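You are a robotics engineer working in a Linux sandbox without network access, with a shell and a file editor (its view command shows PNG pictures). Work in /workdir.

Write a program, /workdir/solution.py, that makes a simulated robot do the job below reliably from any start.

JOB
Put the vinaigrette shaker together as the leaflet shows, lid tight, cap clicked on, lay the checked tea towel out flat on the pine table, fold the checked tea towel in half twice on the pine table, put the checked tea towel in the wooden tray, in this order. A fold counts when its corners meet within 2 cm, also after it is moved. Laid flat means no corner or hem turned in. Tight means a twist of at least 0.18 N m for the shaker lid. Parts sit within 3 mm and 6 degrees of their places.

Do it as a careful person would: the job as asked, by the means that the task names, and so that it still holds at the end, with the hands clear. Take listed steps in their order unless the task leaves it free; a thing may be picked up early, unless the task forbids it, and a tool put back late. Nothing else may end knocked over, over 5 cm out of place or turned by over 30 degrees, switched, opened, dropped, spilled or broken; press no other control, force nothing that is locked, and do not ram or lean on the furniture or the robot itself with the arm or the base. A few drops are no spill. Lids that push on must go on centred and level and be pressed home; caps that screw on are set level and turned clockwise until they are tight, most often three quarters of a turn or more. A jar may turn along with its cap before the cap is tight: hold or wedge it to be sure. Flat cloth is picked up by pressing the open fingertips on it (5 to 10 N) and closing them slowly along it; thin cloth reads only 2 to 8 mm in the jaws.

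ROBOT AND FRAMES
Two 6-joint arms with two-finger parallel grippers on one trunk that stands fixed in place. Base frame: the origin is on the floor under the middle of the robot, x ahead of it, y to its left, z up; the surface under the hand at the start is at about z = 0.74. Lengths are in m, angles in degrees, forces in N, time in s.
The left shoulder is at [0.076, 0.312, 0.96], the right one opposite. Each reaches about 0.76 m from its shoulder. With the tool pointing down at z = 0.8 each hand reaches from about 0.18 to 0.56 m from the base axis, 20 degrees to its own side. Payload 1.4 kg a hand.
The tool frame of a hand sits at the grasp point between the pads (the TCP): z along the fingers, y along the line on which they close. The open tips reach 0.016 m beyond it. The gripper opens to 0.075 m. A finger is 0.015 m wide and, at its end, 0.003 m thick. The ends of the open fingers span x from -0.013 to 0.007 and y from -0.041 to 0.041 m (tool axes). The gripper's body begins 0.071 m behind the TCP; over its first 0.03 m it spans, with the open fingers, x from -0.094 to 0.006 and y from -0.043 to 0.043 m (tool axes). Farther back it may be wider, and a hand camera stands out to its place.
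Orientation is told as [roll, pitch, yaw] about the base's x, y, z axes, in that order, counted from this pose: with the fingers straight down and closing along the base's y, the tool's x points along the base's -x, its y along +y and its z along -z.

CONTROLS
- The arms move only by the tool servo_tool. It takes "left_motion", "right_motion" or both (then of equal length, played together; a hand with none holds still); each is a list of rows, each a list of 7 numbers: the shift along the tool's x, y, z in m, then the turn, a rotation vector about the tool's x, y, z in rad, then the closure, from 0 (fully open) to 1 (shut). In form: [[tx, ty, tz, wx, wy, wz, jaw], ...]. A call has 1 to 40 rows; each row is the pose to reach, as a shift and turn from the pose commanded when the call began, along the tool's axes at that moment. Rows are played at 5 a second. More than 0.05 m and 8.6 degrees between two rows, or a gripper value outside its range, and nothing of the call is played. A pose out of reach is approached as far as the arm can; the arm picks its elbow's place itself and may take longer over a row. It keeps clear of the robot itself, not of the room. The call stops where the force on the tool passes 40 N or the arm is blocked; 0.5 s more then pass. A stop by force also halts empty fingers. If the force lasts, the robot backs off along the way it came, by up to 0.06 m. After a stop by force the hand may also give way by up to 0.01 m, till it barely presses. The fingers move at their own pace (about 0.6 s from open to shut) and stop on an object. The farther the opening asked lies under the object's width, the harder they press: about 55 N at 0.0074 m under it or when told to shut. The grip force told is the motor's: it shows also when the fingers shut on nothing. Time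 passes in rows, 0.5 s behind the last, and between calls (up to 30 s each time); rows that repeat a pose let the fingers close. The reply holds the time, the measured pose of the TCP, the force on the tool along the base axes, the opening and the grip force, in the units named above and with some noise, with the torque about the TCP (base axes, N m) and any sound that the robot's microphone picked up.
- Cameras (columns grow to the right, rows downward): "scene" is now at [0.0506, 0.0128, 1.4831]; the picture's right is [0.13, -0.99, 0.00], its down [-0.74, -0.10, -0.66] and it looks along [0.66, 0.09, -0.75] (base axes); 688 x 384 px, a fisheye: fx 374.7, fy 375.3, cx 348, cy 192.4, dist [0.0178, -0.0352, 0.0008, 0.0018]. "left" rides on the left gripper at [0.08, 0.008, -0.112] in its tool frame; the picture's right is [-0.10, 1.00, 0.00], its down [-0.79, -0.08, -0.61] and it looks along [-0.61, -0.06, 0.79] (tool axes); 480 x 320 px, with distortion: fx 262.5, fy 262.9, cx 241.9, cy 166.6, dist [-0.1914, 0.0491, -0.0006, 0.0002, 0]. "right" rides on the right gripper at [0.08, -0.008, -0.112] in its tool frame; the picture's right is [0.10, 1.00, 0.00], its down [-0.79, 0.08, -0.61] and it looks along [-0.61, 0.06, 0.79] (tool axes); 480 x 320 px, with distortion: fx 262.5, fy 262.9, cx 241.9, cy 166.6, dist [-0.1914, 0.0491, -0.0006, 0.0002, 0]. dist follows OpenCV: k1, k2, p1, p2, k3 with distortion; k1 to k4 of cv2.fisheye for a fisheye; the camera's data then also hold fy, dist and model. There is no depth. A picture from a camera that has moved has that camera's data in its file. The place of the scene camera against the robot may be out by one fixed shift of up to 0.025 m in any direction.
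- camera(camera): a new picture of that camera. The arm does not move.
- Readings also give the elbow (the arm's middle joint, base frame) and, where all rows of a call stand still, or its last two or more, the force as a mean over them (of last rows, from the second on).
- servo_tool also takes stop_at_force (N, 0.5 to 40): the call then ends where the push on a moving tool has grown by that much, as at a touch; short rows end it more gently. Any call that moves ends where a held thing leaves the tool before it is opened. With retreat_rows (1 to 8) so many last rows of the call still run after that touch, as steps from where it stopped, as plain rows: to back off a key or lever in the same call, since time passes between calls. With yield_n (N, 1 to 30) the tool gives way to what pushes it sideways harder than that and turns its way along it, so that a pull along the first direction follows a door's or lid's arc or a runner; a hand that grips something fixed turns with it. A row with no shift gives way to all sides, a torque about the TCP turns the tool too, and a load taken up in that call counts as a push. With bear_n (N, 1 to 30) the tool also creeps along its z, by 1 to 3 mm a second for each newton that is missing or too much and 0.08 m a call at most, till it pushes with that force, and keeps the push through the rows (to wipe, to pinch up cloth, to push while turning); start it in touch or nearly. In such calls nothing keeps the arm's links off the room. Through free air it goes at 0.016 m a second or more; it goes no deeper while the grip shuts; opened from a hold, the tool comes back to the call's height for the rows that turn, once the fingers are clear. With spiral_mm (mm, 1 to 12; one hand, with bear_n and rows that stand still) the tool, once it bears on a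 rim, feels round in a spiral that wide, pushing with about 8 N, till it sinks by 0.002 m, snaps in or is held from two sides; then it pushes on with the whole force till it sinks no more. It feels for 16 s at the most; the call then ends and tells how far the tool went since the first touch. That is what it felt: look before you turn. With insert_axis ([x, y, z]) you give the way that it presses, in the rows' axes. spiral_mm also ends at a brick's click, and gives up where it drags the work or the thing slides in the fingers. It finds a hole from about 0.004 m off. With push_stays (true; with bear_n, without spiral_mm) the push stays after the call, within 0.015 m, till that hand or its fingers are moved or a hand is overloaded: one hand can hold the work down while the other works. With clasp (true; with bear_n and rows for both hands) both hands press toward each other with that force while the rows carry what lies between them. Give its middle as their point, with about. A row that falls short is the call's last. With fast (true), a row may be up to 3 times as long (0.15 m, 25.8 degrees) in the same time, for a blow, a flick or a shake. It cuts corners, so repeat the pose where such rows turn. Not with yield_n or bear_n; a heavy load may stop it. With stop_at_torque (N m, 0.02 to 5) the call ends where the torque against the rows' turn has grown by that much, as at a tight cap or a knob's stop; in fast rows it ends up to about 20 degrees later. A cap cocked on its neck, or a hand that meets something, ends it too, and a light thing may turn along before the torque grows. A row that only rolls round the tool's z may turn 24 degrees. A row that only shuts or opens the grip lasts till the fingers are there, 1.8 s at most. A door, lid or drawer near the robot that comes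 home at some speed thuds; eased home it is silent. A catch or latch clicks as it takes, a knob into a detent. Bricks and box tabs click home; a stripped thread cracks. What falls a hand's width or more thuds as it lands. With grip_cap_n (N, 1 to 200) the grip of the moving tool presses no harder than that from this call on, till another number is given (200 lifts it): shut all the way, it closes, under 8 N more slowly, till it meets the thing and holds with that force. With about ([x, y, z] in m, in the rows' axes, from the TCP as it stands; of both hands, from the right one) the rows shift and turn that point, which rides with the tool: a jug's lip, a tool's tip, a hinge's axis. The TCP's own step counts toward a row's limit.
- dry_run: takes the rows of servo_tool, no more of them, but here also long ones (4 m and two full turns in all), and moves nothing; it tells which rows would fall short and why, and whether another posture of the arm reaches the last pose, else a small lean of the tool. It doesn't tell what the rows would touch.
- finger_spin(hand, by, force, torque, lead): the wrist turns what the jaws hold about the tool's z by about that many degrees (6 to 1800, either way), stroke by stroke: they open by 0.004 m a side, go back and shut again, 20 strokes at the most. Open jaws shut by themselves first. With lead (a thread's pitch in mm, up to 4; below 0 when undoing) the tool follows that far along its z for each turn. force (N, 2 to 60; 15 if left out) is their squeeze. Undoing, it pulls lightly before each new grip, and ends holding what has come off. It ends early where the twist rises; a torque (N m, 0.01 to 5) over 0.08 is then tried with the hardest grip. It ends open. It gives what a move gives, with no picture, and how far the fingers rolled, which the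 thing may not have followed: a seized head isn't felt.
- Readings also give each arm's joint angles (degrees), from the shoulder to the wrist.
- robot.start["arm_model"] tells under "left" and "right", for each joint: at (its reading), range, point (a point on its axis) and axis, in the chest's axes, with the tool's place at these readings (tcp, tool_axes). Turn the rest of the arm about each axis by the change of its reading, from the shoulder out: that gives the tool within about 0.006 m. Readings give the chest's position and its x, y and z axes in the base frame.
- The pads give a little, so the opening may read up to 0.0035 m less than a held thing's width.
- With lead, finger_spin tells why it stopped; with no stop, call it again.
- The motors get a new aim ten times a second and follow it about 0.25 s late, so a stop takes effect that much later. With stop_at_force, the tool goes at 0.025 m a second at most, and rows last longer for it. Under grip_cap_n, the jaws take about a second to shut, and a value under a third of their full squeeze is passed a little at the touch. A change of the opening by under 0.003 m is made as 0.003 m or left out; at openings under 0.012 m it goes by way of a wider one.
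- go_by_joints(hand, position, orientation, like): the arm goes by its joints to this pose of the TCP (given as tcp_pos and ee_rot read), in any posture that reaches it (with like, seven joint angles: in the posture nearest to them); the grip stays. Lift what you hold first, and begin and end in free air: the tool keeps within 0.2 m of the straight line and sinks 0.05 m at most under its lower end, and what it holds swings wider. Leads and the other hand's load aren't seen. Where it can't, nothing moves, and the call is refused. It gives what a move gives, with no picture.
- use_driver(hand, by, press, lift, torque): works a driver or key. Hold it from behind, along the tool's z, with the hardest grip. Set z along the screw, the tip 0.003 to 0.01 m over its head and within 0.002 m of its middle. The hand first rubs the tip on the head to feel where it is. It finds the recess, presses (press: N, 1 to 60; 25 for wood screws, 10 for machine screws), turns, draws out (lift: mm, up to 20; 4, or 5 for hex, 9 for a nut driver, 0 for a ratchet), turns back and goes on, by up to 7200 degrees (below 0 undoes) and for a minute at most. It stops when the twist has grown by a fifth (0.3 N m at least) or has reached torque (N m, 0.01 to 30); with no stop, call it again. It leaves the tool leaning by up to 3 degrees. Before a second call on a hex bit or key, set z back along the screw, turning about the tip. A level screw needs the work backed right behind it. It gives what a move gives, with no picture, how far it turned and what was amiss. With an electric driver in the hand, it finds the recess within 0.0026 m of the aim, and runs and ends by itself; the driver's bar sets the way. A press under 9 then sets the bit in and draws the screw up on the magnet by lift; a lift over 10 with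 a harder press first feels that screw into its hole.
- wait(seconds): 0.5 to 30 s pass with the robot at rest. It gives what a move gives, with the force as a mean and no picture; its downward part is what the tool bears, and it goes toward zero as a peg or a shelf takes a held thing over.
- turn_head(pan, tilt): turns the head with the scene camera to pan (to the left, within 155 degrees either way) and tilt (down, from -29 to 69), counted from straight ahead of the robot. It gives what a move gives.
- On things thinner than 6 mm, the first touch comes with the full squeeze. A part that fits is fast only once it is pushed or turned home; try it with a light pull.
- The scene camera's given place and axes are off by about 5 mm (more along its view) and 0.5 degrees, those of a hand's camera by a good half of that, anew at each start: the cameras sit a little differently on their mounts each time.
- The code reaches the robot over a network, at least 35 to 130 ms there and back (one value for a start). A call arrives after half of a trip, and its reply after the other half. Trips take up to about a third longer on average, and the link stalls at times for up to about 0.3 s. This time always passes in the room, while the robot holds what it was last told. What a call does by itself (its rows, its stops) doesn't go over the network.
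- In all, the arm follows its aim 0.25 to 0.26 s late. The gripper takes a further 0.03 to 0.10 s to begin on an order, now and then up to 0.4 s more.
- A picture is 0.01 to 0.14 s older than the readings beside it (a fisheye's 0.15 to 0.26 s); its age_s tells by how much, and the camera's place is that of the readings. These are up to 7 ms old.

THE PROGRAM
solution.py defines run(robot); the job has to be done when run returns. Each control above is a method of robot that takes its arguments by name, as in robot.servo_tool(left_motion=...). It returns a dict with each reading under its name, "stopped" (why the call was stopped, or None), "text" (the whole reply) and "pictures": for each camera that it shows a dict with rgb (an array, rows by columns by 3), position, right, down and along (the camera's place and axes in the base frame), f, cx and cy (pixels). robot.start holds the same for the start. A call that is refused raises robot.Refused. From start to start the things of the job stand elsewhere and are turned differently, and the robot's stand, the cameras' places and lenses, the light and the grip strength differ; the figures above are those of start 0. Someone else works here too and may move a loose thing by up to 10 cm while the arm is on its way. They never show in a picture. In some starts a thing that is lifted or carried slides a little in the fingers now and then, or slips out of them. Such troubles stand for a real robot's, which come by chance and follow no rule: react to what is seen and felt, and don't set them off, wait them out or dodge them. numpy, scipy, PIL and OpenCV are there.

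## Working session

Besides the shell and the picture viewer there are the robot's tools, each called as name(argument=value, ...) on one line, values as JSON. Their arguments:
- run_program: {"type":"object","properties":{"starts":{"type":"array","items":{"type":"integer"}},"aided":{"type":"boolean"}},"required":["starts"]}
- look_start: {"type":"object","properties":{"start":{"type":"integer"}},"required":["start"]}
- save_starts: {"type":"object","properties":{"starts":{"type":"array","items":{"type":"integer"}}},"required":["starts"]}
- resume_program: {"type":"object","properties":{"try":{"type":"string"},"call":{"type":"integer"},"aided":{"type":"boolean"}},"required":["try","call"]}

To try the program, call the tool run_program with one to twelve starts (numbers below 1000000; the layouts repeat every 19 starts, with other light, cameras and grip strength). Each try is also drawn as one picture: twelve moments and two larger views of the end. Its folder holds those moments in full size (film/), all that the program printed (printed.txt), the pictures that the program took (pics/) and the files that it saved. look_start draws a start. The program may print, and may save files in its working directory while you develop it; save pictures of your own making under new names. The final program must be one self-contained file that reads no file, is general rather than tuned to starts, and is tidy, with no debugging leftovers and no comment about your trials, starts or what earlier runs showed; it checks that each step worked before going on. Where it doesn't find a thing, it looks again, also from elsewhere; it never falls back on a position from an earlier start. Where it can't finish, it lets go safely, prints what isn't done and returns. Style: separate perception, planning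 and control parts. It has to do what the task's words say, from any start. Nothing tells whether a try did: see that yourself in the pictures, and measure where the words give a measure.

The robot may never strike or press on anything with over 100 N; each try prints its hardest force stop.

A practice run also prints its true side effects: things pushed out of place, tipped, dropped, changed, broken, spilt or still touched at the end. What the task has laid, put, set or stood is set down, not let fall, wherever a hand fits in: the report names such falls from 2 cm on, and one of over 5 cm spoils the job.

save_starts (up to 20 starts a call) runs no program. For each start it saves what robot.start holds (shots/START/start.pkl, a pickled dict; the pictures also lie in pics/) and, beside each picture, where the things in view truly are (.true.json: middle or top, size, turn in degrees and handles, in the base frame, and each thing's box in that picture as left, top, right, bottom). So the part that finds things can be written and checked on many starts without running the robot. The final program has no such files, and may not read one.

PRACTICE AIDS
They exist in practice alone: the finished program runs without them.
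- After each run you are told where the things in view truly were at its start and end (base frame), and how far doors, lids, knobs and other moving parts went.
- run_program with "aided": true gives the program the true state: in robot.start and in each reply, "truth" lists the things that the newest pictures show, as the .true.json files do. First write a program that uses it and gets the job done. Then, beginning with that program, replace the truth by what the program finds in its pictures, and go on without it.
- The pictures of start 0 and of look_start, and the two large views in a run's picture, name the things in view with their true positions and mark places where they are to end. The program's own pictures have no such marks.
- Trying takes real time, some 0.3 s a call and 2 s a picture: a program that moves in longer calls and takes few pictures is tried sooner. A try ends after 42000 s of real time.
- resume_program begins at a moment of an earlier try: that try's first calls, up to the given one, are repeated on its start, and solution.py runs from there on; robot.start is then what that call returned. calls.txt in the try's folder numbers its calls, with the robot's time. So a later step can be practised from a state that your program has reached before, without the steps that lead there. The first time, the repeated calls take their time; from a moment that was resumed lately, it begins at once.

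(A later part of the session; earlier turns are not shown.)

```bash
cd /workdir/dev; cat src/30_planning.py
```

```text
# ======================================================================================
# Planning
# ======================================================================================

WIDEST = 0.075
OVERHEAD = 0.935
PLATFORM_FRONT, PLATFORM_TOP = 0.137, 0.89


def box_points(x, y, z):
    """Points all over the faces of a box, given its three ranges."""
    points = np.stack(np.meshgrid(*(np.linspace(*span, int((span[1] - span[0]) / 0.012) + 2) for span in (x, y, z))), -1)
    inner = np.zeros(points.shape[:3], bool)
    inner[1:-1, 1:-1, 1:-1] = True
    return points[~inner]


BODY_BOXES = [((-0.095, 0.012), (-0.08, 0.08), (-0.16, -0.066)), ((0.02, 0.095), (-0.022, 0.022), (-0.14, -0.097))]
BODY_POINTS = np.vstack([box_points(*box) for box in BODY_BOXES])
BODY_CORNERS = np.array([corner for box in BODY_BOXES for corner in itertools.product(*box)])


def gripper_points(gap):
    """Points on the gripper, in the tool frame. Each finger is a wedge that widens backward."""
    fingers = []
    for z in np.arange(0.016, -0.066, -0.008):
        back = np.interp(z, (-0.065, -0.022, 0, 0.016), (-0.09, -0.04, -0.02, -0.009))
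        for x in np.linspace(back, 0.006, int(-back / 0.009) + 2):
            fingers += [(x, side * (gap / 2 + out), z) for side in (-1, 1) for out in (0, 0.003 + 0.28 * (0.016 - z))]
    return np.vstack([fingers, BODY_POINTS])


def platform_gaps(points):
    return np.maximum(points[:, 0] - PLATFORM_FRONT, points[:, 2] - PLATFORM_TOP)


class Room:
    """What a gripper has to keep clear of."""

    def __init__(self, layout, parts, heap=True):
        heights = layout.heights * (layout.heights > BOARD_HEIGHT)
        if heap:
            depth = WORKTOP.cell * ndimage.distance_transform_edt(layout.heap)
            heights = np.maximum(heights, np.minimum(2 * depth, 0.075))
        self.layout = layout
        points = np.vstack([WORKTOP.points(TABLE + heights)[heights > 0]] + [part.surface() for part in parts])
        self.tree, self.plan = cKDTree(points), cKDTree(points[:, :2])

    def distance(self, points):
        """How far the nearest of the points is from anything but the table, up to 3 cm."""
        return min(self.tree.query(points, distance_upper_bound=0.03)[0].min(), platform_gaps(points).min(), 0.03)

    def clearance(self, pose, gap):
        """The same for a gripper. Its fingertips may come near the table, the rest of it not."""
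        local = gripper_points(gap)
        points = pose.to_base(local)
        over = points[:, 2] - TABLE - BOARD_HEIGHT * (self.layout.board.distance(points) < 0)
        return min(self.distance(points), (over + 0.008 * (local[:, 2] > -0.01)).min())

    def elbow_room(self, places):
        """The level distance of places from the nearest thing."""
        return self.plan.query(np.asarray(places)[..., :2])[0]


def body_gaps(balls):
    """How much room an arm's balls have before the robot keeps them from its own platform and trunk."""
    x, y, z = balls.T
    beyond = np.array([[x - 0.181, z - 0.854], [x, abs(y) - 0.2]])
    return np.linalg.norm(np.maximum(beyond, 0), axis=1).min(0) - Chain.RADII


def body_gap(arm, q):
    return body_gaps(arm.chain.balls(q)).min()


def ball_gaps(these, those):
    return norm(these[:, None] - those) - Chain.RADII[:, None] - Chain.RADII


def arm_gap(arms, poses):
    """The room between the two arms at {arm: Pose}; an arm that is not named stays where it is."""
    postures = {arm: arm.joints_for(poses[arm]) if arm in poses else arm.goal for arm in arms}
    balls = [arm.chain.balls(q) for arm, q in postures.items()]
    hands = [arm.chain.forward(q).to_base(BODY_POINTS[::3]) for arm, q in postures.items()]
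    return min(ball_gaps(*balls).min(),
               cKDTree(hands[0]).query(hands[1], distance_upper_bound=0.1)[0].min())


def leant_into_reach(arm, pose, margin=5, about=None):
    """The pose, leant about its TCP or another point no more than it takes for the arm to reach it; or None."""
    side = np.cross(heading(arm.outward(pose.p)), UP)
    for lean in sorted(range(-39, 121, 3), key=abs):
        leant = pose.turned(rotation(side * lean), pose.p if about is None else about)
        if arm.margin(leant) > margin:
            return leant
    return None


def reaching(arm, point, yaw=None, lean=0.0):
    """A pose at a point, as near to this yaw and outward lean as the arm can do."""
    out = arm.outward(point)
    yaw = out if yaw is None else out + np.clip(wrap(yaw - out), -100, 100)
    pose = leant_into_reach(arm, Pose(vec(point), tool_axes(yaw, lean, out)))
    if pose is None:
        raise Trouble(f"the {arm.name} arm does not reach {np.round(point, 2)}")
    return pose


def overhead(arm, pose, height=OVERHEAD):
    """The pose, raised to a height at which the hand passes over everything."""
    raised = Pose(at_height(pose.p, max(pose.p[2], height)), pose.R)
    return leant_into_reach(arm, raised) or reaching(arm, raised.p)


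def parking(arm):
    return Pose(vec(0.2, 0.5 * arm.side, 1.0), tool_axes(40 * arm.side, 10))


def board_viewpoints(arm, board):
    """Poses, high over the parts, from which a hand's camera sees the board in varied ways."""
    x, y = board.centre
    if arm.side > 0:
        places = [(0.24, y + 0.02, 0.94, 0), (x - 0.02, y + 0.09, 0.94, -80), (0.44, y - 0.02, 0.95, -110),
                  (x - 0.02, y - 0.09, 0.94, 75), (0.26, y - 0.17, 0.97, 40), (0.40, y - 0.2, 0.96, 70)]
    else:
        places = [(0.23, y - 0.17, 0.96, 25), (0.26, y - 0.24, 0.94, 65), (0.36, y - 0.20, 0.95, 95),
                  (0.42, y - 0.27, 0.93, 125), (0.34, y - 0.36, 0.98, 90)]
    return [reaching(arm, vec(point), yaw) for *point, yaw in places]


def tray_viewpoints(arm, tray):
    x, y = tray.centre
    places = [(x + 0.02, y - 0.02, 0.95, 40), (x + 0.09, y, 0.96, -10), (x, y - 0.03, 0.95, -95)]
    return [reaching(arm, vec(point), yaw) for *point, yaw in places]


def search_viewpoints(arm, board, wide):
    """Poses from which the camera covers where the parts may be; `wide` gives other ones."""
    y = board.centre[1]
    if wide:
        places = [(0.3, y + 0.16, 1.0, 30), (0.48, y + 0.1, 0.97, -60), (0.5, y - 0.1, 0.97, 0),
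                  (0.42, y - 0.27, 0.97, -30), (0.27, y - 0.25, 0.97, -100), (0.27, y - 0.05, 0.97, 60)]
    else:
        places = [(0.3, y + 0.05, 0.97, -60), (0.47, y, 0.96, -20), (0.45, y - 0.17, 0.96, -40), (0.3, y - 0.17, 0.97, 30)]
    return [reaching(arm, vec(point), yaw) for *point, yaw in places]


def close_viewpoints(arm, part, room):
    """Two poses from which the camera sees a part from close by and from different sides."""
    point = vec(np.clip(part.middle[0], 0.26, 0.5), part.middle[1], max(part.surface()[:, 2].max() + 0.07, 0.86))
    poses = []
    for turn in (-45, 45):
        choices = [reaching(arm, point + UP * rise, arm.outward(point) + turn) for rise in (0, 0.04, 0.08)]
        poses.append(next((pose for pose in choices if room.clearance(pose, WIDEST) > 0.025), choices[-1]))
    return poses


@dataclass
class Grasp:
    """How a kind of part is taken: the TCP's height over its foot, and the squeeze."""
    height: float
    force: float


GRASPS = {BOTTLE: Grasp(0.105, 35), STRAINER: Grasp(0.0245, 20), LID: Grasp(0.02, 45), CAP: Grasp(0.02, 40),
          SHAKER: Grasp(LID_SEAT + 0.02, 45)}


def gap_for(kind):
    return min(2 * kind.radius + 0.022, WIDEST)


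def awkwardness(arm, pose, room, gap, rise=0.04):
    """The cost of a pose that is come at from above; infinite where it can't be used."""
    poses = (pose, pose.raised(rise))
    margin = min(arm.margin(each) for each in poses)
    clearance = min(room.clearance(each, gap) for each in poses) if margin > 3 else 0
    if clearance < 0.005:
        return math.inf
    q = arm.joints_for(pose)
    spare = body_gap(arm, q)
    if spare < -0.004:
        return math.inf
    return 3 * max(1 - margin / 15, 0) + 4 * max(1 - clearance / 0.02, 0) + 6 * max(1 - spare / 0.03, 0) + abs(q[5]) / 120


def best(options):
    """The choice of the cheapest (cost, choice), or None if none can be used."""
    cost, choice = min(options, key=lambda option: option[0], default=(math.inf, None))
    return choice if cost < math.inf else None


def spun(pose, angle):
    return Pose(pose.p, pose.R @ rotation(UP * angle))


def plan_grasp(arm, part, room):
    """The tool's pose for taking a part that stands or leans, or None."""
    options, gap = [], gap_for(part.kind)
    for lean, spin in itertools.product((0, -10, 10, -20, 20, 30), range(0, 360, 15)):
        tips = Pose(UP * (GRASPS[part.kind].height - 0.01), tool_axes(0, lean))
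        pose = spun(part.pose, spin).then(tips.backed(0.01))
        options.append((awkwardness(arm, pose, room, gap) + abs(lean) / 8 + 8 * abs(pose.R[2, 1]), pose))
    return best(options)


def plan_placing(arm, grip, goal, room, roll=None):
    """The tool's pose that puts a part, held at `grip` in the tool frame, in the place of `goal`.

    The part is round, so the tool may be anywhere about its axis: by choice at this wrist roll.
    """
    options = []
    for spin in range(0, 360, 5):
        pose = spun(goal.pose, spin).then(grip.inverse())
        cost = awkwardness(arm, pose, room, gap_for(goal.kind))
        if roll is not None and cost < math.inf:
            cost += abs(arm.joints_for(pose)[5] - roll) / 8
        options.append((cost, pose))
    return best(options)


def free_places(arm, room, radius, clear):
    """Level places, in easy reach, for a foot of this radius, with their costs: `clear` off all else is best."""
    layout = room.layout
    points = Grid((0.27, 0.52), (-0.15, 0.55), 0.01).points(TABLE).reshape(-1, 3)
    edge, space = layout.board.distance(points), room.elbow_room(points)
    points[edge < 0, 2] += BOARD_HEIGHT
    reach = norm((points - arm.chain.base)[:, :2])
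    usable = (abs(edge) > radius + 0.012) & (space > radius + 0.025) & (reach < 0.42) & (reach > 0.26)
    usable &= layout.at(points, grown(layout.bare, -22)) > 0
    costs = 40 * np.maximum(clear - space, 0) + 8 * abs(reach - 0.34)
    return points[usable], costs[usable]


def plan_site(arm, room, bottle):
    """Where to stand the bottle for the work: on the pine by choice, where its rim shows best."""
    points, costs = free_places(arm, room, BOTTLE.radius, 0.11)
    left_of_board = points[:, 1] > room.layout.board.centre[1]
    costs = costs + 0.7 * (points[:, 2] > TABLE) + 0.7 * left_of_board + 2 * norm((points - bottle.middle)[:, :2])
    return best(zip(costs, points))


def plan_stand(arm, room):
    """Where the shaker is to end: beyond the board from where the towel will lie."""
    points, costs = free_places(arm, room, BOTTLE.radius, 0.11)
    return best(zip(costs + 20 * abs(room.layout.board.centre[1] + 0.13 - points[:, 1]), points))


def standing(kind, foot):
    return Part(kind, Pose(vec(foot), np.eye(3)))


def lying_grasps(bottle, pitches, height):
    """Tool poses across a lying bottle; at a positive pitch the fingers point toward its foot."""
    for pitch, side in itertools.product(pitches, (0, 180)):
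        way = bearing(-bottle.axis)
        yield pitch, Pose(bottle.at(height), tool_axes(way + side, pitch, way))


def plan_raising(arm, bottle, site, room):
    """A grasp on the lying bottle with which it can be stood on the site, or None."""
    options = []
    for pitch, pose in lying_grasps(bottle, range(30, 61, 10), 0.07):
        cost = awkwardness(arm, pose, room, WIDEST)
        if cost < math.inf and plan_placing(arm, pose.inverse().then(bottle.pose), standing(BOTTLE, site), room):
            options.append((cost + abs(pitch - 50) / 20, pose))
    return best(options)


def plan_relaying(arm, bottle, site, room):
    """A grasp on the lying bottle, and the tool's pose that lays it where it can be raised."""
    grasps = sorted(((awkwardness(arm, pose, room, WIDEST) + abs(pitch) / 25, pose)
                     for pitch, pose in lying_grasps(bottle, range(-40, 41, 10), 0.06)), key=lambda option: option[0])
    points, costs = free_places(arm, room, 0.045, 0.1)
    for (cost, grasp), point in itertools.product(grasps[:3], points[np.argsort(costs)][:60:6]):
        for turn in (90, -90, 120, -120, 150, -150, 180) if cost < math.inf else ():
            turned = rotation(UP * (arm.outward(point) + turn - bearing(bottle.axis)))
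            shift = point + UP * BOTTLE.radius - bottle.middle
            pose, laid = (each.turned(turned, bottle.middle).shifted(shift) for each in (grasp, bottle.pose))
            laid = Part(BOTTLE, laid)
            level = len({room.layout.board.distance(laid.at(height)) < 0.005 for height in (0, 0.06, 0.12)}) == 1
            if (level and room.distance(laid.surface()) > 0.015 and awkwardness(arm, pose, room, WIDEST) < 4
                    and plan_raising(arm, laid, site, room)):
                return grasp, pose
    return None


STROKE, THREAD_PITCH = 105, 0.004
MEETING = vec(0.36, 0.22, 0.99)


def screwing_grasp(arm, point):
    """The pose at a point from which the wrist has its whole stroke to turn clockwise."""
    return reaching(arm, point, arm.outward(point) + STROKE)


def screwing(arm, centre, angle):
    """The poses that turn what the tool holds clockwise about an upright, as far as the arm can."""
    poses = []
    for turned in np.linspace(0, angle, math.ceil(abs(angle) / 5) + 1)[1:]:
        pose = arm.target.turned(rotation(-UP * turned), centre).raised(-THREAD_PITCH * max(turned, 0) / 360)
        if arm.margin(pose) < 3:
            break
        poses.append(pose)
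    return poses


def bottle_hold(arm, shaker):
    """The level pose in which this arm holds the bottle that hangs from its lid."""
    point = shaker.at(0.025)
    return Pose(point, tool_axes(arm.outward(point), 90))
```

```bash
cd /workdir/dev; ./mk.sh xm.py 030_start62 laid 'relay(job); fold1(job)'
```

```text
resume 030_start62 call 379
```

resume_program(try="030_start62", call=379, aided=true)

```text
start 62: the program ran to its end; ended at 999 s after 96 calls; force stops 0; side effects: none; picture: runs/066_start62/film.png
truly, at the start (base frame, m): vinaigrette shaker middle [0.567, 0.199, 0.767], turned 81.0 degrees; strainer insert middle [0.406, 0.342, 0.754], turned -126.0 degrees; shaker lid middle [0.308, 0.396, 0.764], turned -136.0 degrees; spout cap middle [0.326, 0.236, 0.755], turned -21.0 degrees; checked tea towel middle [0.373, -0.029, 0.764], its own corners [[0.402, -0.084, 0.741], [0.246, 0.004, 0.741], [0.295, -0.092, 0.743], [0.57, -0.007, 0.741]], 16% lying open; pine table top [0.535, -0.05, 0.74], turned -90.0 degrees; linen tray top [0.336, -0.437, 0.745], turned -99.0 degrees; prep board middle [0.36, 0.296, 0.743], turned -94.0 degrees
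truly, at the end (base frame, m): vinaigrette shaker middle [0.387, 0.424, 0.8], turned 4.0 degrees; shaker lid middle [0.387, 0.424, 0.862], turned 98.0 degrees; spout cap middle [0.387, 0.424, 0.878], turned 9.0 degrees; checked tea towel middle [0.406, -0.008, 0.742], its own corners [[0.216, 0.11, 0.747], [0.258, 0.104, 0.743], [0.585, 0.103, 0.744], [0.568, 0.13, 0.744]], 52% lying open; pine table top [0.535, -0.05, 0.74], turned -90.0 degrees; linen tray top [0.336, -0.437, 0.745], turned -99.0 degrees; wooden tray middle [0.336, -0.437, 0.755], turned -99.0 degrees; prep board middle [0.36, 0.296, 0.743], turned -94.0 degrees
[380] pitch 16
[382] corner left ([-4, -4, 0], 95, {2: [4, 7, 1]})
[382] gaps 0.495 0.2056 27.69
[392] level left [-18, -16, -2] -1.85
[396] plough left open 0.0082 0.0082 down [-4, 1, -2] went 11 held {2: [29, 1, -5]} moved [[0, 0, -2], [2, 8, -1], [6, -13, 0], [9, 8, 0]]
[396] pitch 16
[398] corner right ([1, 12, 0], 88, {3: [0, -1, 1]})
[398] gaps 0.3428 0.2111 32.43
[403] level right [-6] 1.54
[407] plough right open 0.0016 0.0016 down [-1, 1, 6] went 8 held {3: [12, -1, 7]} moved [[-1, -1, -2], [0, 0, 0], [-1, 0, 0], [-13, 10, 13]]
[409] hang [[-81, -256, 22], [-26, 235, 26], [-16, 221, 370], [-31, -221, 364]]
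[413] landed [{2: [20, 1, 16]}, {3: [15, 1, 5]}]
[416] opened c1-c0 [11, 499, -1] c2-c3 [5, 448, 0] c3-c0 [353, 28, -1] max 596 top 0.765
[420] laid c1-c0 [11, 498, -2] c2-c3 [7, 451, 0] c3-c0 [351, 24, -2] max 595 top 0.765
[420] [{2: [26, 17, -11]}, {3: [22, -12, -8]}] [[238, -299, 743], [249, 199, 741], [596, 176, 741], [589, -275, 741]] [595, 583]
[421] sheet [365, 503] c1-c0 [11, 498, -2] c2-c3 [7, 451, 0] c3-c0 [351, 24, -2] max 595 top 0.765
[421] pitch 16
[423] corner right ([1, 6, 0], 124, {1: [5, -2, 1]})
[423] gaps 0.2062 0.02592 26.68
[434] level right [22, 14, 5] -0.94
[438] plough right open 0.0028 0.0028 down [1, 1, 9] went 15 held {1: [6, 14, -10]} moved [[0, 0, 0], [20, -7, 0], [-8, 16, 0], [-1, 0, 0]]
[438] pitch 32
[440] corner left ([-6, -6, 0], 118, {2: [12, 2, 1]})
[440] gaps 0.01741 0.2076 61.31
[449] level left [-17, -18, 0] -1.85
[453] plough left open 0.0032 0.0016 down [-5, 2, -1] went 10 held {2: [14, 5, 29]} moved [[0, 1, -1], [-2, 0, 1], [-20, -5, 31], [0, 0, 0]]
[456] hang [[40, 11, 21], [30, 47, 499], [299, 49, 552], [382, 24, 72]]
[458] lower [[-14, 3, 5], [34, -242, 221], [325, -255, 244], [335, -1, 4]]
[461] under left ([-2, -7, 0], 99, {3: [4, 5, 4]})
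[462] under right None
[468] landed c1-c0 [44, -9, 0] c2-c3 [5, -36, 34] c3-c0 [349, -5, -1] max 358 top 0.778 moved [[0, 0, 0], [0, 0, 0]] [[13, -12, 16], [3, 1, 14]]
[471] opened c1-c0 [42, -6, -4] c2-c3 [15, -27, 2] c3-c0 [353, 20, -4] max 368 top 0.757
[475] fold1 c1-c0 [42, -6, -4] c2-c3 [17, -27, 0] c3-c0 [352, 20, -3] max 369 top 0.758
real 411 calls 475
```

```bash
cd /workdir/dev; python3 v9.py 066_start62:379:475 5 0.8 s
```

```text
[380, 382, 393, 396, 398, 404, 407, 409, 412, 413, 415, 416, 420, 421, 423, 435, 438, 440, 450, 453, 456, 458, 461, 462, 467, 468, 470, 471, 475]
```

View /workdir/view/a.png

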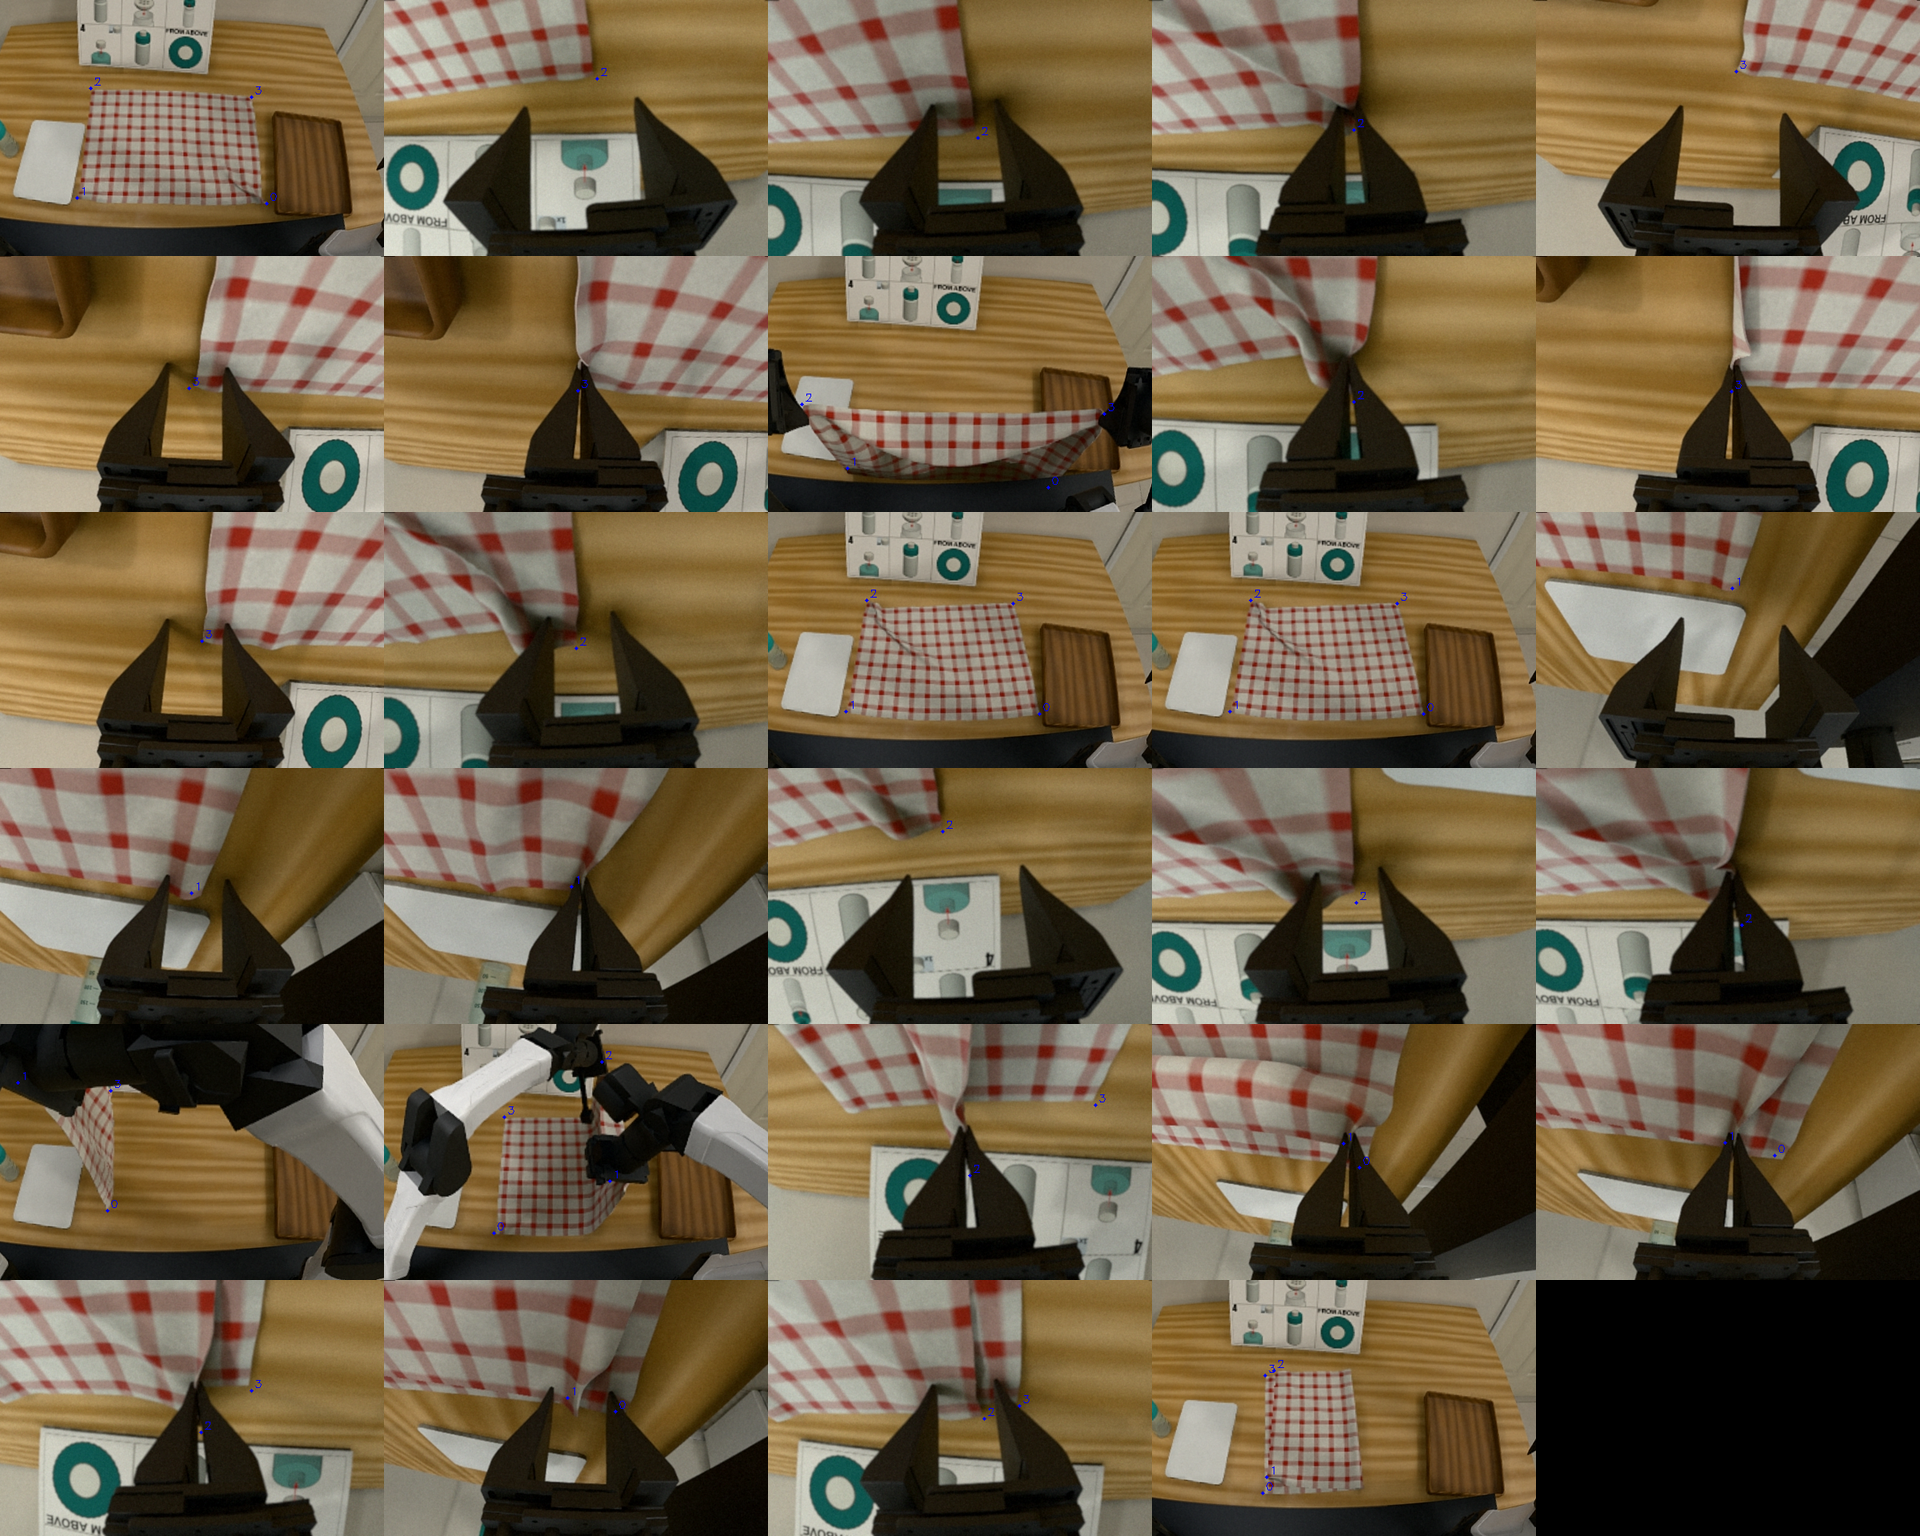

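```bash
cd /workdir/dev; cat >> xm.py <<'EOF'
def rub(job,a,start,shift,yaw,force=3,gap=0.0,pitch=None,look=True):
    rig=job.rig
    if pitch is None:
        P=job.plan(a,start,[(0,yaw)],0.02); pitch=round(math.degrees(math.atan2(P.R[:,2]@heading(yaw),-P.R[2,2])))
    pose=tips_at(at_height(start,TABLE+0.002),tool_axes(yaw,pitch))
    if norm((pose.p-a.target.p)[:2])>0.06: rig.travel(a,leant_into_reach(a,pose.raised(0.06),2),hold=2,gap=gap,grip_cap_n=200); rig.look(a)
    c0=C(); pose=job.press_on(a,pose,gap,force,0.002); f0=a.force.copy(); p0=fingertips(a); rig.look(a); c1=C()
    n=math.ceil(norm(shift)/0.01); rig.follow({a:[a.target.shifted(shift*k/n) for k in range(1,n+1)]},pace=0.005,push={a:a.load.copy()},hold=3,free=False)
    p1=fingertips(a); f1=a.force.copy(); rig.look(a); c2=C()
    rig.straight({a:a.pose.raised(0.03)},pace=0.01); rig.straight({a:overhead(a,a.target,a.target.p[2]+0.03)},pace=0.015); rig.look(a)
    trace('rub',a.name,pitch,'F',f0.round(1),f1.round(1),'down',mm(p0-start),'asked',mm(shift),'went',mm(p1-p0),'press',[mm(d) for d in c1-c0],'slid',[mm(d) for d in c2-c1],'lift',[mm(d) for d in C()-c2],level=0)
EOF
./mk.sh xm.py 066_start62 fold1 'job.survey(); c=C(); rub(job,L,c[2]+vec(-0.015,-0.015,0),at_height(c[3]-c[2],0),0,2); c=C(); trace(*gaps(),level=0); job.withdraw(); job.survey(); c=C(); rub(job,R,c[1]+vec(-0.006,-0.008,0),at_height(c[0]-c[1],0),90,2); trace(*gaps(),level=0); away(job,"r1"); c=C(); rub(job,R,c[1]+vec(0.05,-0.1,0),vec(0,0.02,0),60,6); away(job,"r2")'
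```

```text
resume 066_start62 call 475
```

resume_program(try="066_start62", call=475, aided=true)

```text
start 62: the program ran to its end; ended at 1104 s after 53 calls; force stops 0; side effects: none; picture: runs/067_start62/film.png
truly, at the start (base frame, m): vinaigrette shaker middle [0.567, 0.199, 0.767], turned 81.0 degrees; strainer insert middle [0.406, 0.342, 0.754], turned -126.0 degrees; shaker lid middle [0.308, 0.396, 0.764], turned -136.0 degrees; spout cap middle [0.326, 0.236, 0.755], turned -21.0 degrees; checked tea towel middle [0.373, -0.029, 0.764], its own corners [[0.402, -0.084, 0.741], [0.246, 0.004, 0.741], [0.295, -0.092, 0.743], [0.57, -0.007, 0.741]], 16% lying open; pine table top [0.535, -0.05, 0.74], turned -90.0 degrees; linen tray top [0.336, -0.437, 0.745], turned -99.0 degrees; prep board middle [0.36, 0.296, 0.743], turned -94.0 degrees
truly, at the end (base frame, m): vinaigrette shaker middle [0.387, 0.424, 0.8], turned 4.0 degrees; shaker lid middle [0.387, 0.424, 0.862], turned 98.0 degrees; spout cap middle [0.387, 0.424, 0.878], turned 9.0 degrees; checked tea towel middle [0.371, 0.018, 0.742], its own corners [[0.175, 0.124, 0.743], [0.219, 0.116, 0.743], [0.542, 0.14, 0.741], [0.523, 0.164, 0.744]], 52% lying open; pine table top [0.535, -0.05, 0.74], turned -90.0 degrees; linen tray top [0.336, -0.437, 0.745], turned -99.0 degrees; wooden tray middle [0.336, -0.437, 0.755], turned -99.0 degrees; prep board middle [0.36, 0.296, 0.743], turned -94.0 degrees
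[493] rub left 24 F [-0.3  0.2  3.3] [ 4.4 -2.4 -0.4] down [-4, 3, -2] asked [-17, 27, 0] went [-19, 19, 2] press [[0, 0, -1], [0, 0, 0], [-2, 1, 0], [-1, 0, 0]] slid [[-4, -3, 0], [-6, -2, 1], [-20, 21, 0], [-23, 19, 0]] lift [[0, 0, 0], [0, 0, 0], [3, -1, -3], [3, -1, 0]]
[493] c1-c0 [40, -5, -2] c2-c3 [19, -24, -3] c3-c0 [335, 41, -2] max 354 top 0.758
[509] rub right 0 F [ 0.2 -0.7  3.6] [ 2.3  4.  -0.4] down [-1, -2, 7] asked [-40, 5, 0] went [-38, 10, 2] press [[-2, -1, -5], [0, -1, -3], [1, -1, 0], [0, 0, 0]] slid [[-37, 6, 0], [-36, 9, 1], [-26, 17, 0], [-25, 16, 0]] lift [[1, 1, 2], [2, -2, 1], [0, 0, 0], [0, 0, 0]]
[509] c1-c0 [44, -5, 0] c2-c3 [19, -24, -3] c3-c0 [348, 51, 1] max 368 top 0.756
[512] r1 c1-c0 [44, -5, 0] c2-c3 [19, -24, -3] c3-c0 [348, 51, 1] max 368 top 0.756
[525] rub right 0 F [ 0.9 -1.2  7.1] [-1.  -4.3  4.8] down [-1, 1, 6] asked [0, 20, 0] went [-3, 10, 0] press [[0, 0, 0], [0, 0, 0], [0, 0, 0], [0, 0, 0]] slid [[1, 10, 0], [1, 8, 0], [1, 0, 0], [1, 0, 0]] lift [[0, 1, 0], [0, 0, 0], [0, 0, 0], [0, 0, 0]]
[528] r2 c1-c0 [44, -8, 0] c2-c3 [19, -24, -3] c3-c0 [348, 40, 1] max 367 top 0.756
real 113 calls 528
```

```bash
cd /workdir/runs; for r in $(ls | grep -E '^0(3[1-9]|4[0-9]|5[0-9]|6[0-5])_'); do echo "$r: $(grep -hE 'fold1|fold2|stowed|released|folded' $r/printed.txt | grep -v Trace | cut -c1-110 | tr '\n' '|' | cut -c1-330)"; done; python3 - <<'EOF'
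import pickle
L=pickle.load(open('/workdir/runs/066_start62/log.pkl','rb'))
print([c[2]['truth'] for c in L['calls'] if c[2].get('truth')][0][-4:])
EOF
```

```text
031_start62: [413] fold1 open 0.47 top 0.777 [ 0.244 -0.28   0.741] [0.268 0.213 0.741] [0.262 0.187 0.752] [ 0.239 -0.271 |[427] fold2 open 0.22 top 0.784 [0.262 0.188 0.779] [0.263 0.193 0.741] [0.258 0.157 0.746] [0.264 0.199 0.747|[444] stowed open 0.22 top 0.804 [ 0.456 -0.477  0.778] [ 0.407 -0.478  0.754] [ 0.408 -0.427  0.746] [ 0.50
032_start62: [410] released [10, -14, 21] [27, 20, 14] [[-1, 2, -3], [-3, 0, 0]]|
033_start62: 
034_start62: [413] released [10, -19, 7] [32, 15, 8] [[3, 1, -5], [-4, 0, 0]]|
035_start62: [404] fold1 c2-c1 [13, 3, 9] c3-c0 [13, 4, -3] c1-c0 [21, 494, -5] max 498 open 0.5|
036_start62: 
037_start62: 
038_start62: 
039_start62: 
040_start62: [406] fold1 c1-c0 [1, 28, 2] c2-c3 [5, 6, 2] c3-c0 [331, -99, -3] max 356 open 0.5 top 0.761|[431] fold2 c1-c0 [-87, 227, 0] c2-c3 [81, 153, 4] c3-c0 [5, 4, 0] max 243 open 0.33 top 0.778|
041_start62: 
042_start62: [417] fold1 c1-c0 [15, 7, -5] c2-c3 [0, 12, 0] c3-c0 [340, -52, -9] max 344 open 0.48 top 0.762|
043_start62: [415] fold1 c1-c0 [-12, 3, 2] c2-c3 [-13, -41, -11] c3-c0 [28, 344, 11] max 345 open 0.47 top 0.769|
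044_start62: [424] fold1 c1-c0 [-18, 8, 8] c2-c3 [0, -23, -5] c3-c0 [13, 353, 9] max 353 open 0.48 top 0.77|
045_start62: [415] fold1 c1-c0 [32, 19, -2] c2-c3 [25, 38, 0] c3-c0 [345, -69, -2] max 371 open 0.46 top 0.765|[448] fold2 c1-c0 [-61, 153, -1] c2-c3 [71, 210, -1] c3-c0 [-26, 35, 0] max 249 open 0.28 top 0.782|
046_start62: 
047_start62: 
048_start62: 
049_start62: 
050_start62: [416] fold1 c1-c0 [4, 9, 0] c2-c3 [4, -10, 3] c3-c0 [349, -41, 1] max 357 open 0.49 top 0.763|[448] fold2 c1-c0 [-38, 137, 0] c2-c3 [87, 247, 11] c3-c0 [-30, -30, 0] max 262 open 0.31 top 0.783|
051_start62: [452] fold2 c1-c0 [-40, 217, 5] c2-c3 [51, 211, 3] c3-c0 [27, 5, 0] max 230 open 0.3 top 0.793|
052_start62: 
053_start62: 
054_start62: [450] fold2 c1-c0 [5, 6, -2] c2-c3 [24, 5, 11] c3-c0 [-17, 11, 4] max 27 open 0.26 top 0.78|
055_start62: [454] fold2 c1-c0 [-81, 161, -3] c2-c3 [98, 215, 7] c3-c0 [-29, -11, -3] max 236 open 0.35 top 0.791|
056_start62: [462] fold2 c1-c0 [-63, 246, 0] c2-c3 [94, 176, 7] c3-c0 [-13, 21, -3] max 254 open 0.34 top 0.781|
057_start62: 
058_start62: [474] fold2 c1-c0 [-18, 199, 4] c2-c3 [98, 150, 5] c3-c0 [-11, 25, -3] max 200 open 0.31 top 0.783|
059_start62: 
060_start62: [460] fold2 c1-c0 [-14, 145, 0] c2-c3 [45, 163, 9] c3-c0 [9, 4, 0] max 176 open 0.28 top 0.781|
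061_start62: [463] fold2 c1-c0 [6, 5, 0] c2-c3 [24, 4, 12] c3-c0 [-15, -4, 4] max 27 open 0.26 top 0.78|
062_start62: 
063_start62: [428] fold1 c1-c0 [29, 24, -2] c2-c3 [20, 11, -3] c3-c0 [354, -27, 1] max 374 open 0.51 top 0.774|[479] fold2 c1-c0 [-104, 276, 9] c2-c3 [84, 241, 4] c3-c0 [-100, 69, -9] max 310 open 0.32 top 0.781|
064_start62: [497] stowed c1-c0 [-8, 4, 1] c2-c3 [-5, 27, 14] c3-c0 [1, -25, 3] max 31 top 0.776|
065_start62: 
[{'name': 'pine table', 'top': [0.535, -0.05, 0.74], 'size': [1.29, 0.79], 'yaw': -90.0}, {'name': 'linen tray', 'top': [0.336, -0.437, 0.745], 'size': [0.223, 0.293], 'yaw': -99.0}, {'name': 'wooden tray', 'centre': [0.336, -0.437, 0.755], 'size': [0.235, 0.305, 0.03], 'yaw': -99.0, 'tilt': 0, 'foot_top_z': [0.74, 0.77]}, {'name': 'prep board', 'centre': [0.36, 0.296, 0.743], 'size': [0.17, 0.24, 0.007], 'yaw': -94.0, 'tilt': 0, 'foot_top_z': [0.74, 0.747]}]
```

```bash
cd /workdir/runs; ls 050_start62; for r in 031 032 034 035 040 042 043 044 045 050; do echo "== $r"; head -c 900 ${r}_start62/printed.txt | cut -c1-200; done; cd ../dev; grep -n "^def " xd.py xf.py xg.py xh.py x15.py | cut -c1-110 | tr '\n' ';' | cut -c1-2500
```

```text
calls.txt
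film
film.png
log.pkl
pics
printed.txt
solution.py
trace.txt
== 031
[380] laid open 0.95 top 0.76 [ 0.231 -0.281  0.757] [0.252 0.201 0.742] [0.595 0.202 0.741] [ 0.566 -0.292  0.741] sides [483. 343. 495. 336.] diag [605. 585.]
[413] fold1 open 0.47 top 0.777 [ 0.244 -0.28   0.741] [0.268 0.213 0.741] [0.262 0.187 0.752] [ 0.239 -0.271  0.743] sides [494.  29. 459.  10.] diag [467. 485.] Slab(centre=array([ 0.295, -0.036]), 
[427] fold2 open 0.22 top 0.784 [0.262 0.188 0.779] [0.263 0.193 0.741] [0.258 0.157 0.746] [0.264 0.199 0.747] sides [38. 37. 42. 34.] diag [45.  9.] Slab(centre=array([0.306, 0.11 ]), yaw=87.8335571
[444] stowed open 0.22 top 0.804 [ 0.456 -0.477  0.778] [ 0.407 -0.478  0.754] [ 0.408 -0.427  0.746] [ 0.504 -0.455  0.741] sides [ 55.  52. 100.  64.] diag [ 76. 101.]
real 418 calls 444
== 032
[390] moved [[3, 0, -11], [19, 11, -1], [12, -8, 32], [16, 18, 0]] open 0.0022
[401] moved [[7, -4, -5], [0, 0, 0], [-29, -12, -25], [-5, 8, 15]] open 0.0016
[407] landed tips [[15, -20, 20], [20, 12, 18]] corners [26, -10, 12] [23, 15, 8] tail moved [[-1, 2, -2], [-1, 0, 0]]
[410] released [10, -14, 21] [27, 20, 14] [[-1, 2, -3], [-3, 0, 0]]
[423] tray 0.006 [-0.54  0.27  5.07] [-3.92  0.99  0.85] [16, 0, 1] {'name': 'wooden tray', 'centre': [0.35, -0.436, 0.755], 'size': [0.235, 0.305, 0.03], 'yaw': -98.0, 'tilt': 0, 'foot_top_z': [0.74,
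real 199 calls 426
== 034
[392] moved [[0, 4, -7], [17, 12, -1], [9, -11, 48], [12, 12, 0]] open 0.0016 holds c2 at [ 1.  1. -1.]
[404] moved [[10, -7, -9], [0, 0, 0], [-29, -11, -30], [0, 12, 18]] open 0.0016 holds c3 at [ 2. -1. -8.]
[410] landed tips [[10, -5, 10], [12, 2, 11]] corners [12, -4, 9] [15, 6, 1] tail moved [[-1, 2, -7], [-4, 0, 0]]
[410] [array([-0.07, -1.27,  1.69]), array([-2.07, -0.85,  5.24])] [0.0016, 0.0016]
[413] released [10, -19, 7] [32, 15, 8] [[3, 1, -5], [-4, 0, 0]]
real 158 calls 420
== 035
[389] pressed [([-3, 1, -9], (6.89), -93), ([0, 2, 7], (13.6), 87)]
[394] pinched [0.0024, 0.0018]
[399] laid c2-c1 [9, 3, 7] c3-c0 [13, 4, -3] c1-c0 [-3, 497, -5] max 500 open 0.47
[404] fold1 c2-c1 [13, 3, 9] c3-c0 [13, 4, -3] c1-c0 [21, 494, -5] max 498 open 0.5
[407] racks, **options)
           ~~~~~~~~~^^^^^^^^^^^^^^^^^^^
  File "solution.py", line 1619, in play
    if self._servo(list(batch), motions, options):
       ~~~~~~~~~~~^^^^^^^^^^^^^^^^^^^^^^^^^^^^^^^
  File "solution.py", line 1638, in _servo
    raise Trouble(f"the arm was stopped: {stopped}")
<run_path>.Trouble: the arm was stopped: out of reach

real 144 calls 407
== 040
[380] sheet [365, 502]
[382] shift [-5, -2, 0] -90 24
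[383] shift [-3, 3, 0] 0 32
[396] open 0.0016 0.0026 [2, 4]
[399] hang c1-c0 [10, 0, 3] c2-c3 [17, 29, 0] c3-c0 [333, -96, 9] max 356 open 0.13 top 1.012
[401] laid c1-c0 [1, 27, 2] c2-c3 [5, 6, 2] c3-c0 [334, -97, -3] max 358 open 0.5 top 0.761
[406] fold1 c1-c0 [1, 28, 2] c2-c3 [5, 6, 2] c3-c0 [331, -99, -3] max 356 open 0.5 top 0.761
[407] sheet [365, 254]
[409] shift [-1, -3, 0] 72 8
[410] shift [-2, 2, 0] 72 0
[421] open 0.0018 0.002 [-1, 8]
[424] hang c1-c0 [-143, 221, -19] c2-c3 [-10, 118, -31] c3-c0 [9, -2, 11] max 272 open 0.16 top 0.949
[426] laid c1-c0 [-87, 227, 0] c2-c3 [81, 153, 3] c3-c0 [5, 4, 0] max 243 open 0.33 top 0.781
[431] fold2 c1-c0 [-87, 227, 0] c2-c3 [81, 153, 4] c3-c0 [5, 4, 0] max 243 open 0.33 top 0.778
real 289 calls 431
== 042
[380] sheet [365, 502]
[382] shift [-4, -2, 0] 0 16
[395] shift [-2, 1, 0] 0 32
[407] open 0.002 0.0024 [3, 4]
[410] hang c1-c0 [33, 30, -4] c2-c3 [6, 3, -19] c3-c0 [332, -81, 3] max 347 open 0.09 top 1.021
[412] laid c1-c0 [14, 7, -5] c2-c3 [0, 12, 0] c3-c0 [340, -52, -9] max 344 open 0.45 top 0.772
[417] fold1 c1-c0 [15, 7, -5] c2-c3 [0, 12, 0] c3-c0 [340, -52, -9] max 344 open 0.48 top 0.762
[418] sheet [367, 247]
[420] shift [-2, 0, 0] 77 0
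[426] slid [-2.9  -2.75  0.69]
[429] c1-c0 [15, 7, -5] c2-c3 [0, 12, 0] c3-c0 [340, -52, -9] max 344 open 0.48 top 0.762
[440] ),line,gap,0.0012)
    ~~~~~~~~~^^^^^^^^^^^^^^^^^^^^^^^^^^^^^^^^^^^^^^^^^^^^^^^^^^^^^^
  File "solution.py", line 2304, in pinch
    self.check_grips()
    ~~~~~~~~~~~~~~~~^^
  File "solution.py", line 2310, in check_grips
    raise Dropped(f"the {arm.name} hand has no hold on the towel")
<run_path>.Dropped: the right hand
== 043
[380] sheet [502, 365] -91.34
[389] right open 0.002 yaw -46 lean 8 [[-14, 15, -3]]
[400] left open 0.0022 yaw -121 lean 0 [[6, 10, 5]]
[403] hang c1-c0 [-6, -9, 439] c2-c3 [27, -13, 419] c3-c0 [-52, 319, 31] max 545 open 0.06 top 1.255
[406] under left None
[407] under right ([-11, 23, 0], 85, 'c0 err [-5.  2. -6.]')
[410] landed c1-c0 [-2, -9, 1] c2-c3 [-21, -35, -7] c3-c0 [34, 339, 13] max 350 open 0.46 top 0.769 moved [[-3, 6, -5], [0, 4, 0]] [[-1, 2, 3], [-2, 1, 14]]
[415] fold1 c1-c0 [-12, 3, 2] c2-c3 [-13, -41, -11] c3-c0 [28, 344, 11] max 345 open 0.47 top 0.769
real 249 calls 415
== 044
[380] sheet [502, 365] -91.34
[390] right open 0.002 yaw -46 lean 8 [[-3, 10, 13]]
[402] left open 0.002 yaw -121 lean 0 [[2, 6, 3]]
[405] hang [[-8, -157, -465], [-23, -172, -12], [-21, 152, -8], [-27, 181, -435]]
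[407] hang [[-8, -157, -465], [-23, -172, -12], [-21, 152, -7], [-27, 181, -435]]
[409] hang [[-8, -157, -464], [-23, -172, -12], [-21, 151, -7], [-27, 181, -435]]
[411] hang [[-8, -157, -464], [-23, -172, -12], [-21, 151, -7], [-28, 181, -435]]
[412] [[-11, 151, -4], [5, -157, -1]]
[415] under left None
[416] under right ([-16, 21, 0], 86, 'c0 err [-6.  2. -6.]')
[419] landed c1-c0 [-8, 6, 20] c2-c3 [-3, -25, -4] c3-c0 [20, 343, 11] max 344 open 0.46 top 0.767 moved [[-2, 3, -5], [-1, 2, -3]] [[-5, 0, 7], [-7, 6, 12]]
[424] fold1 c1-c0 [-18, 8, 8] c2-c3 [0, -23, -5] c3-c0 [13, 353, 9] max 353 open 0.48 top 0.77
real 289 calls 424
== 045
[380] sheet [365, 502]
[382] shift [-3, -3, 0] -88 0
[392] ploughed [21, -7, 1] 0.0028 [-2.9   3.64  3.17]
[396] shift [-7, 1, 0] 2 40
[405] open 0.0028 0.0028 span 0.3031
[408] hang c1-c0 [28, -14, -58] c2-c3 [39, 26, -15] c3-c0 [331, -78, -38] max 377 open 0.13 top 1.019
[410] laid c1-c0 [32, 18, -1] c2-c3 [24, 39, 0] c3-c0 [346, -69, -1] max 371 open 0.44 top 0.772
[415] fold1 c1-c0 [32, 19, -2] c2-c3 [25, 38, 0] c3-c0 [345, -69, -2] max 371 open 0.46 top 0.765
[416] sheet [376, 240]
[418] shift [-2, 1, 0] -16 0
[423] ploughed [7, 18, 0] 0.0022 [-2.67 -2.89  5.92]
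[426] shift [-2, -4, 0] -16 0
[437] ploughed [-5, -16, 1] 0.002 [-3.17  4.05  5.1 ]
[438] open 0.002 0.0022 span 0.1592
[441] hang c1-c0 [-116, 145, -10] c2-c3 [-25, 242, -96] c3-c0 [60, 3, 86] max 262 open 0.23 top 0.949
[443] laid c1-c0 [-61, 153, -1] c2-c3 [72, 210, -1] c3-c0 [-27, 35, 0] max 249 open 0.28 top 0.783
[448]
== 050
[380] sheet [365, 502]
[382] shift [-4, -3, 0] 0 24
[396] first [[-32, 30, -13], [-9, -16, -1], [-6, -3, 0], [-18, 1, 0]]
[398] shift [-12, 0, 0] 0 32
[405] open 0.0022 0.0022 span 0.3082
[406] second [[-12, 22, -13], [-2, -10, -1], [6, -29, 0], [3, 30, 0]]
[409] hang c1-c0 [25, 20, -1] c2-c3 [8, -5, -15] c3-c0 [338, -58, -14] max 353 open 0.1 top 1.048 [80, 79, 51, 66]
[411] laid c1-c0 [5, 9, 0] c2-c3 [4, -10, 3] c3-c0 [350, -42, 1] max 358 open 0.48 top 0.764
[416] fold1 c1-c0 [4, 9, 0] c2-c3 [4, -10, 3] c3-c0 [349, -41, 1] max 357 open 0.49 top 0.763
[417] sheet [371, 251]
[419] shift [-1, -1, 0] -10 0
[425] ploughed [-1, 14, 1] 0.0028 [-2.26 -3.55  5.54]
[428] shift [-1, -13, 0] -10 0
[437] ploughed [-2, -6, 0] 0.002 [-3.65  3.98  6.09]
[438] open 0.002 0.0028 span 0.1791
[441] hang c1-c0 [-49, 148, -37] c2-c3 [-23, 244, -145] c3-c0 [84, -21, 100] max 285 open 0.19 top 0.992 [48, 11,
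xd.py:1:def resume(robot):;xd.py:3:def rows_for(arm,poses):;xd.py:6:def probe(rig,n,m):;xf.py:1:def shaker_first(robot):;xf.py:12:def gaps():;xf.py:14:def box(job):;xf.py:18:def across(job,arm,point,yaw,inward,gap):;xf.py:23:def fold1(job):;xf.py:38:def fold2(job,variant):;xf.py:48:def stow(job,variant,end):;xg.py:1:def C(): return np.array(TRUTH['checked tea towel']['own_corners']);xg.py:2:def mm(v): return (np.asarray(v)*1000).round(0).astype(int).tolist();xg.py:3:def corner_guess(S,u,side): return Corner(S.at(u*S.size[0]/2,side*S.size[1]/2),heading(S.yaw-side*(90+;xg.py:4:def peek(job,arm,point,yaw):;xg.py:6:def fold1(job,inset,turn,land,height,drag=0.04):;xg.py:32:def slide_tray(job):;xg.py:37:def resume(robot):;xh.py:1:def C(): return np.array(TRUTH['checked tea towel']['own_corners']);xh.py:2:def mm(v): return (np.asarray(v)*1000).round(0).astype(int).tolist();xh.py:3:def peek(job,arm,point,yaw):;xh.py:5:def resume(robot):;xh.py:7:def box(job):;xh.py:11:def pinch_pair(job,points,yaws,gap):;xh.py:28:def pair(job,stations,span,**o):;xh.py:31:def lay(job,free,way,length,span,line,floor=TABLE,extra=0.0,pace=0.018):;xh.py:37:def gaps():;xh.py:39:def fold1(job,bias=0.0,gap=0.04):;xh.py:46:def fold2(job,bias=0.0,gap=0.04):;x15.py:1:def shaker_first(robot):;x15.py:12:def gaps():;x15.py:14:def box(job):;x15.py:18:def across(job,arm,point,yaw,inward,gap):;x15.py:23:def fold1(job):;x15.py:38:def fold2(job,variant):;x15.py:48:def stow(job,variant,end):;x15.py:57:def body(robot):;
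```

```bash
cd /workdir/dev; ./mk.sh xm.py 050_start62 fold1 'S=Sheet(job.survey(),0); rub(job,R,S.at(0.1,0),vec(0.045,0,0),30,4,gap=0.05); away(job,"moved"); fold2(job)'; python3 - <<'EOF'
from env import *
L=load_log('050_start62'); v=[v for v in L['views'] if v.call<=417][-1]; print(v.truth['checked tea towel'])
EOF
```

```text
resume 050_start62 call 416
{'name': 'checked tea towel', 'centre': [0.412, -0.014, 0.743], 'corners': [[0.216, -0.106, 0.745], [0.569, -0.157, 0.749], [0.598, 0.068, 0.753], [0.272, 0.124, 0.741]], 'top_z': 0.763, 'own_corners': [[0.216, -0.106, 0.745], [0.22, -0.097, 0.745], [0.569, -0.157, 0.749], [0.565, -0.147, 0.746]], 'lies_open': 0.49}
```

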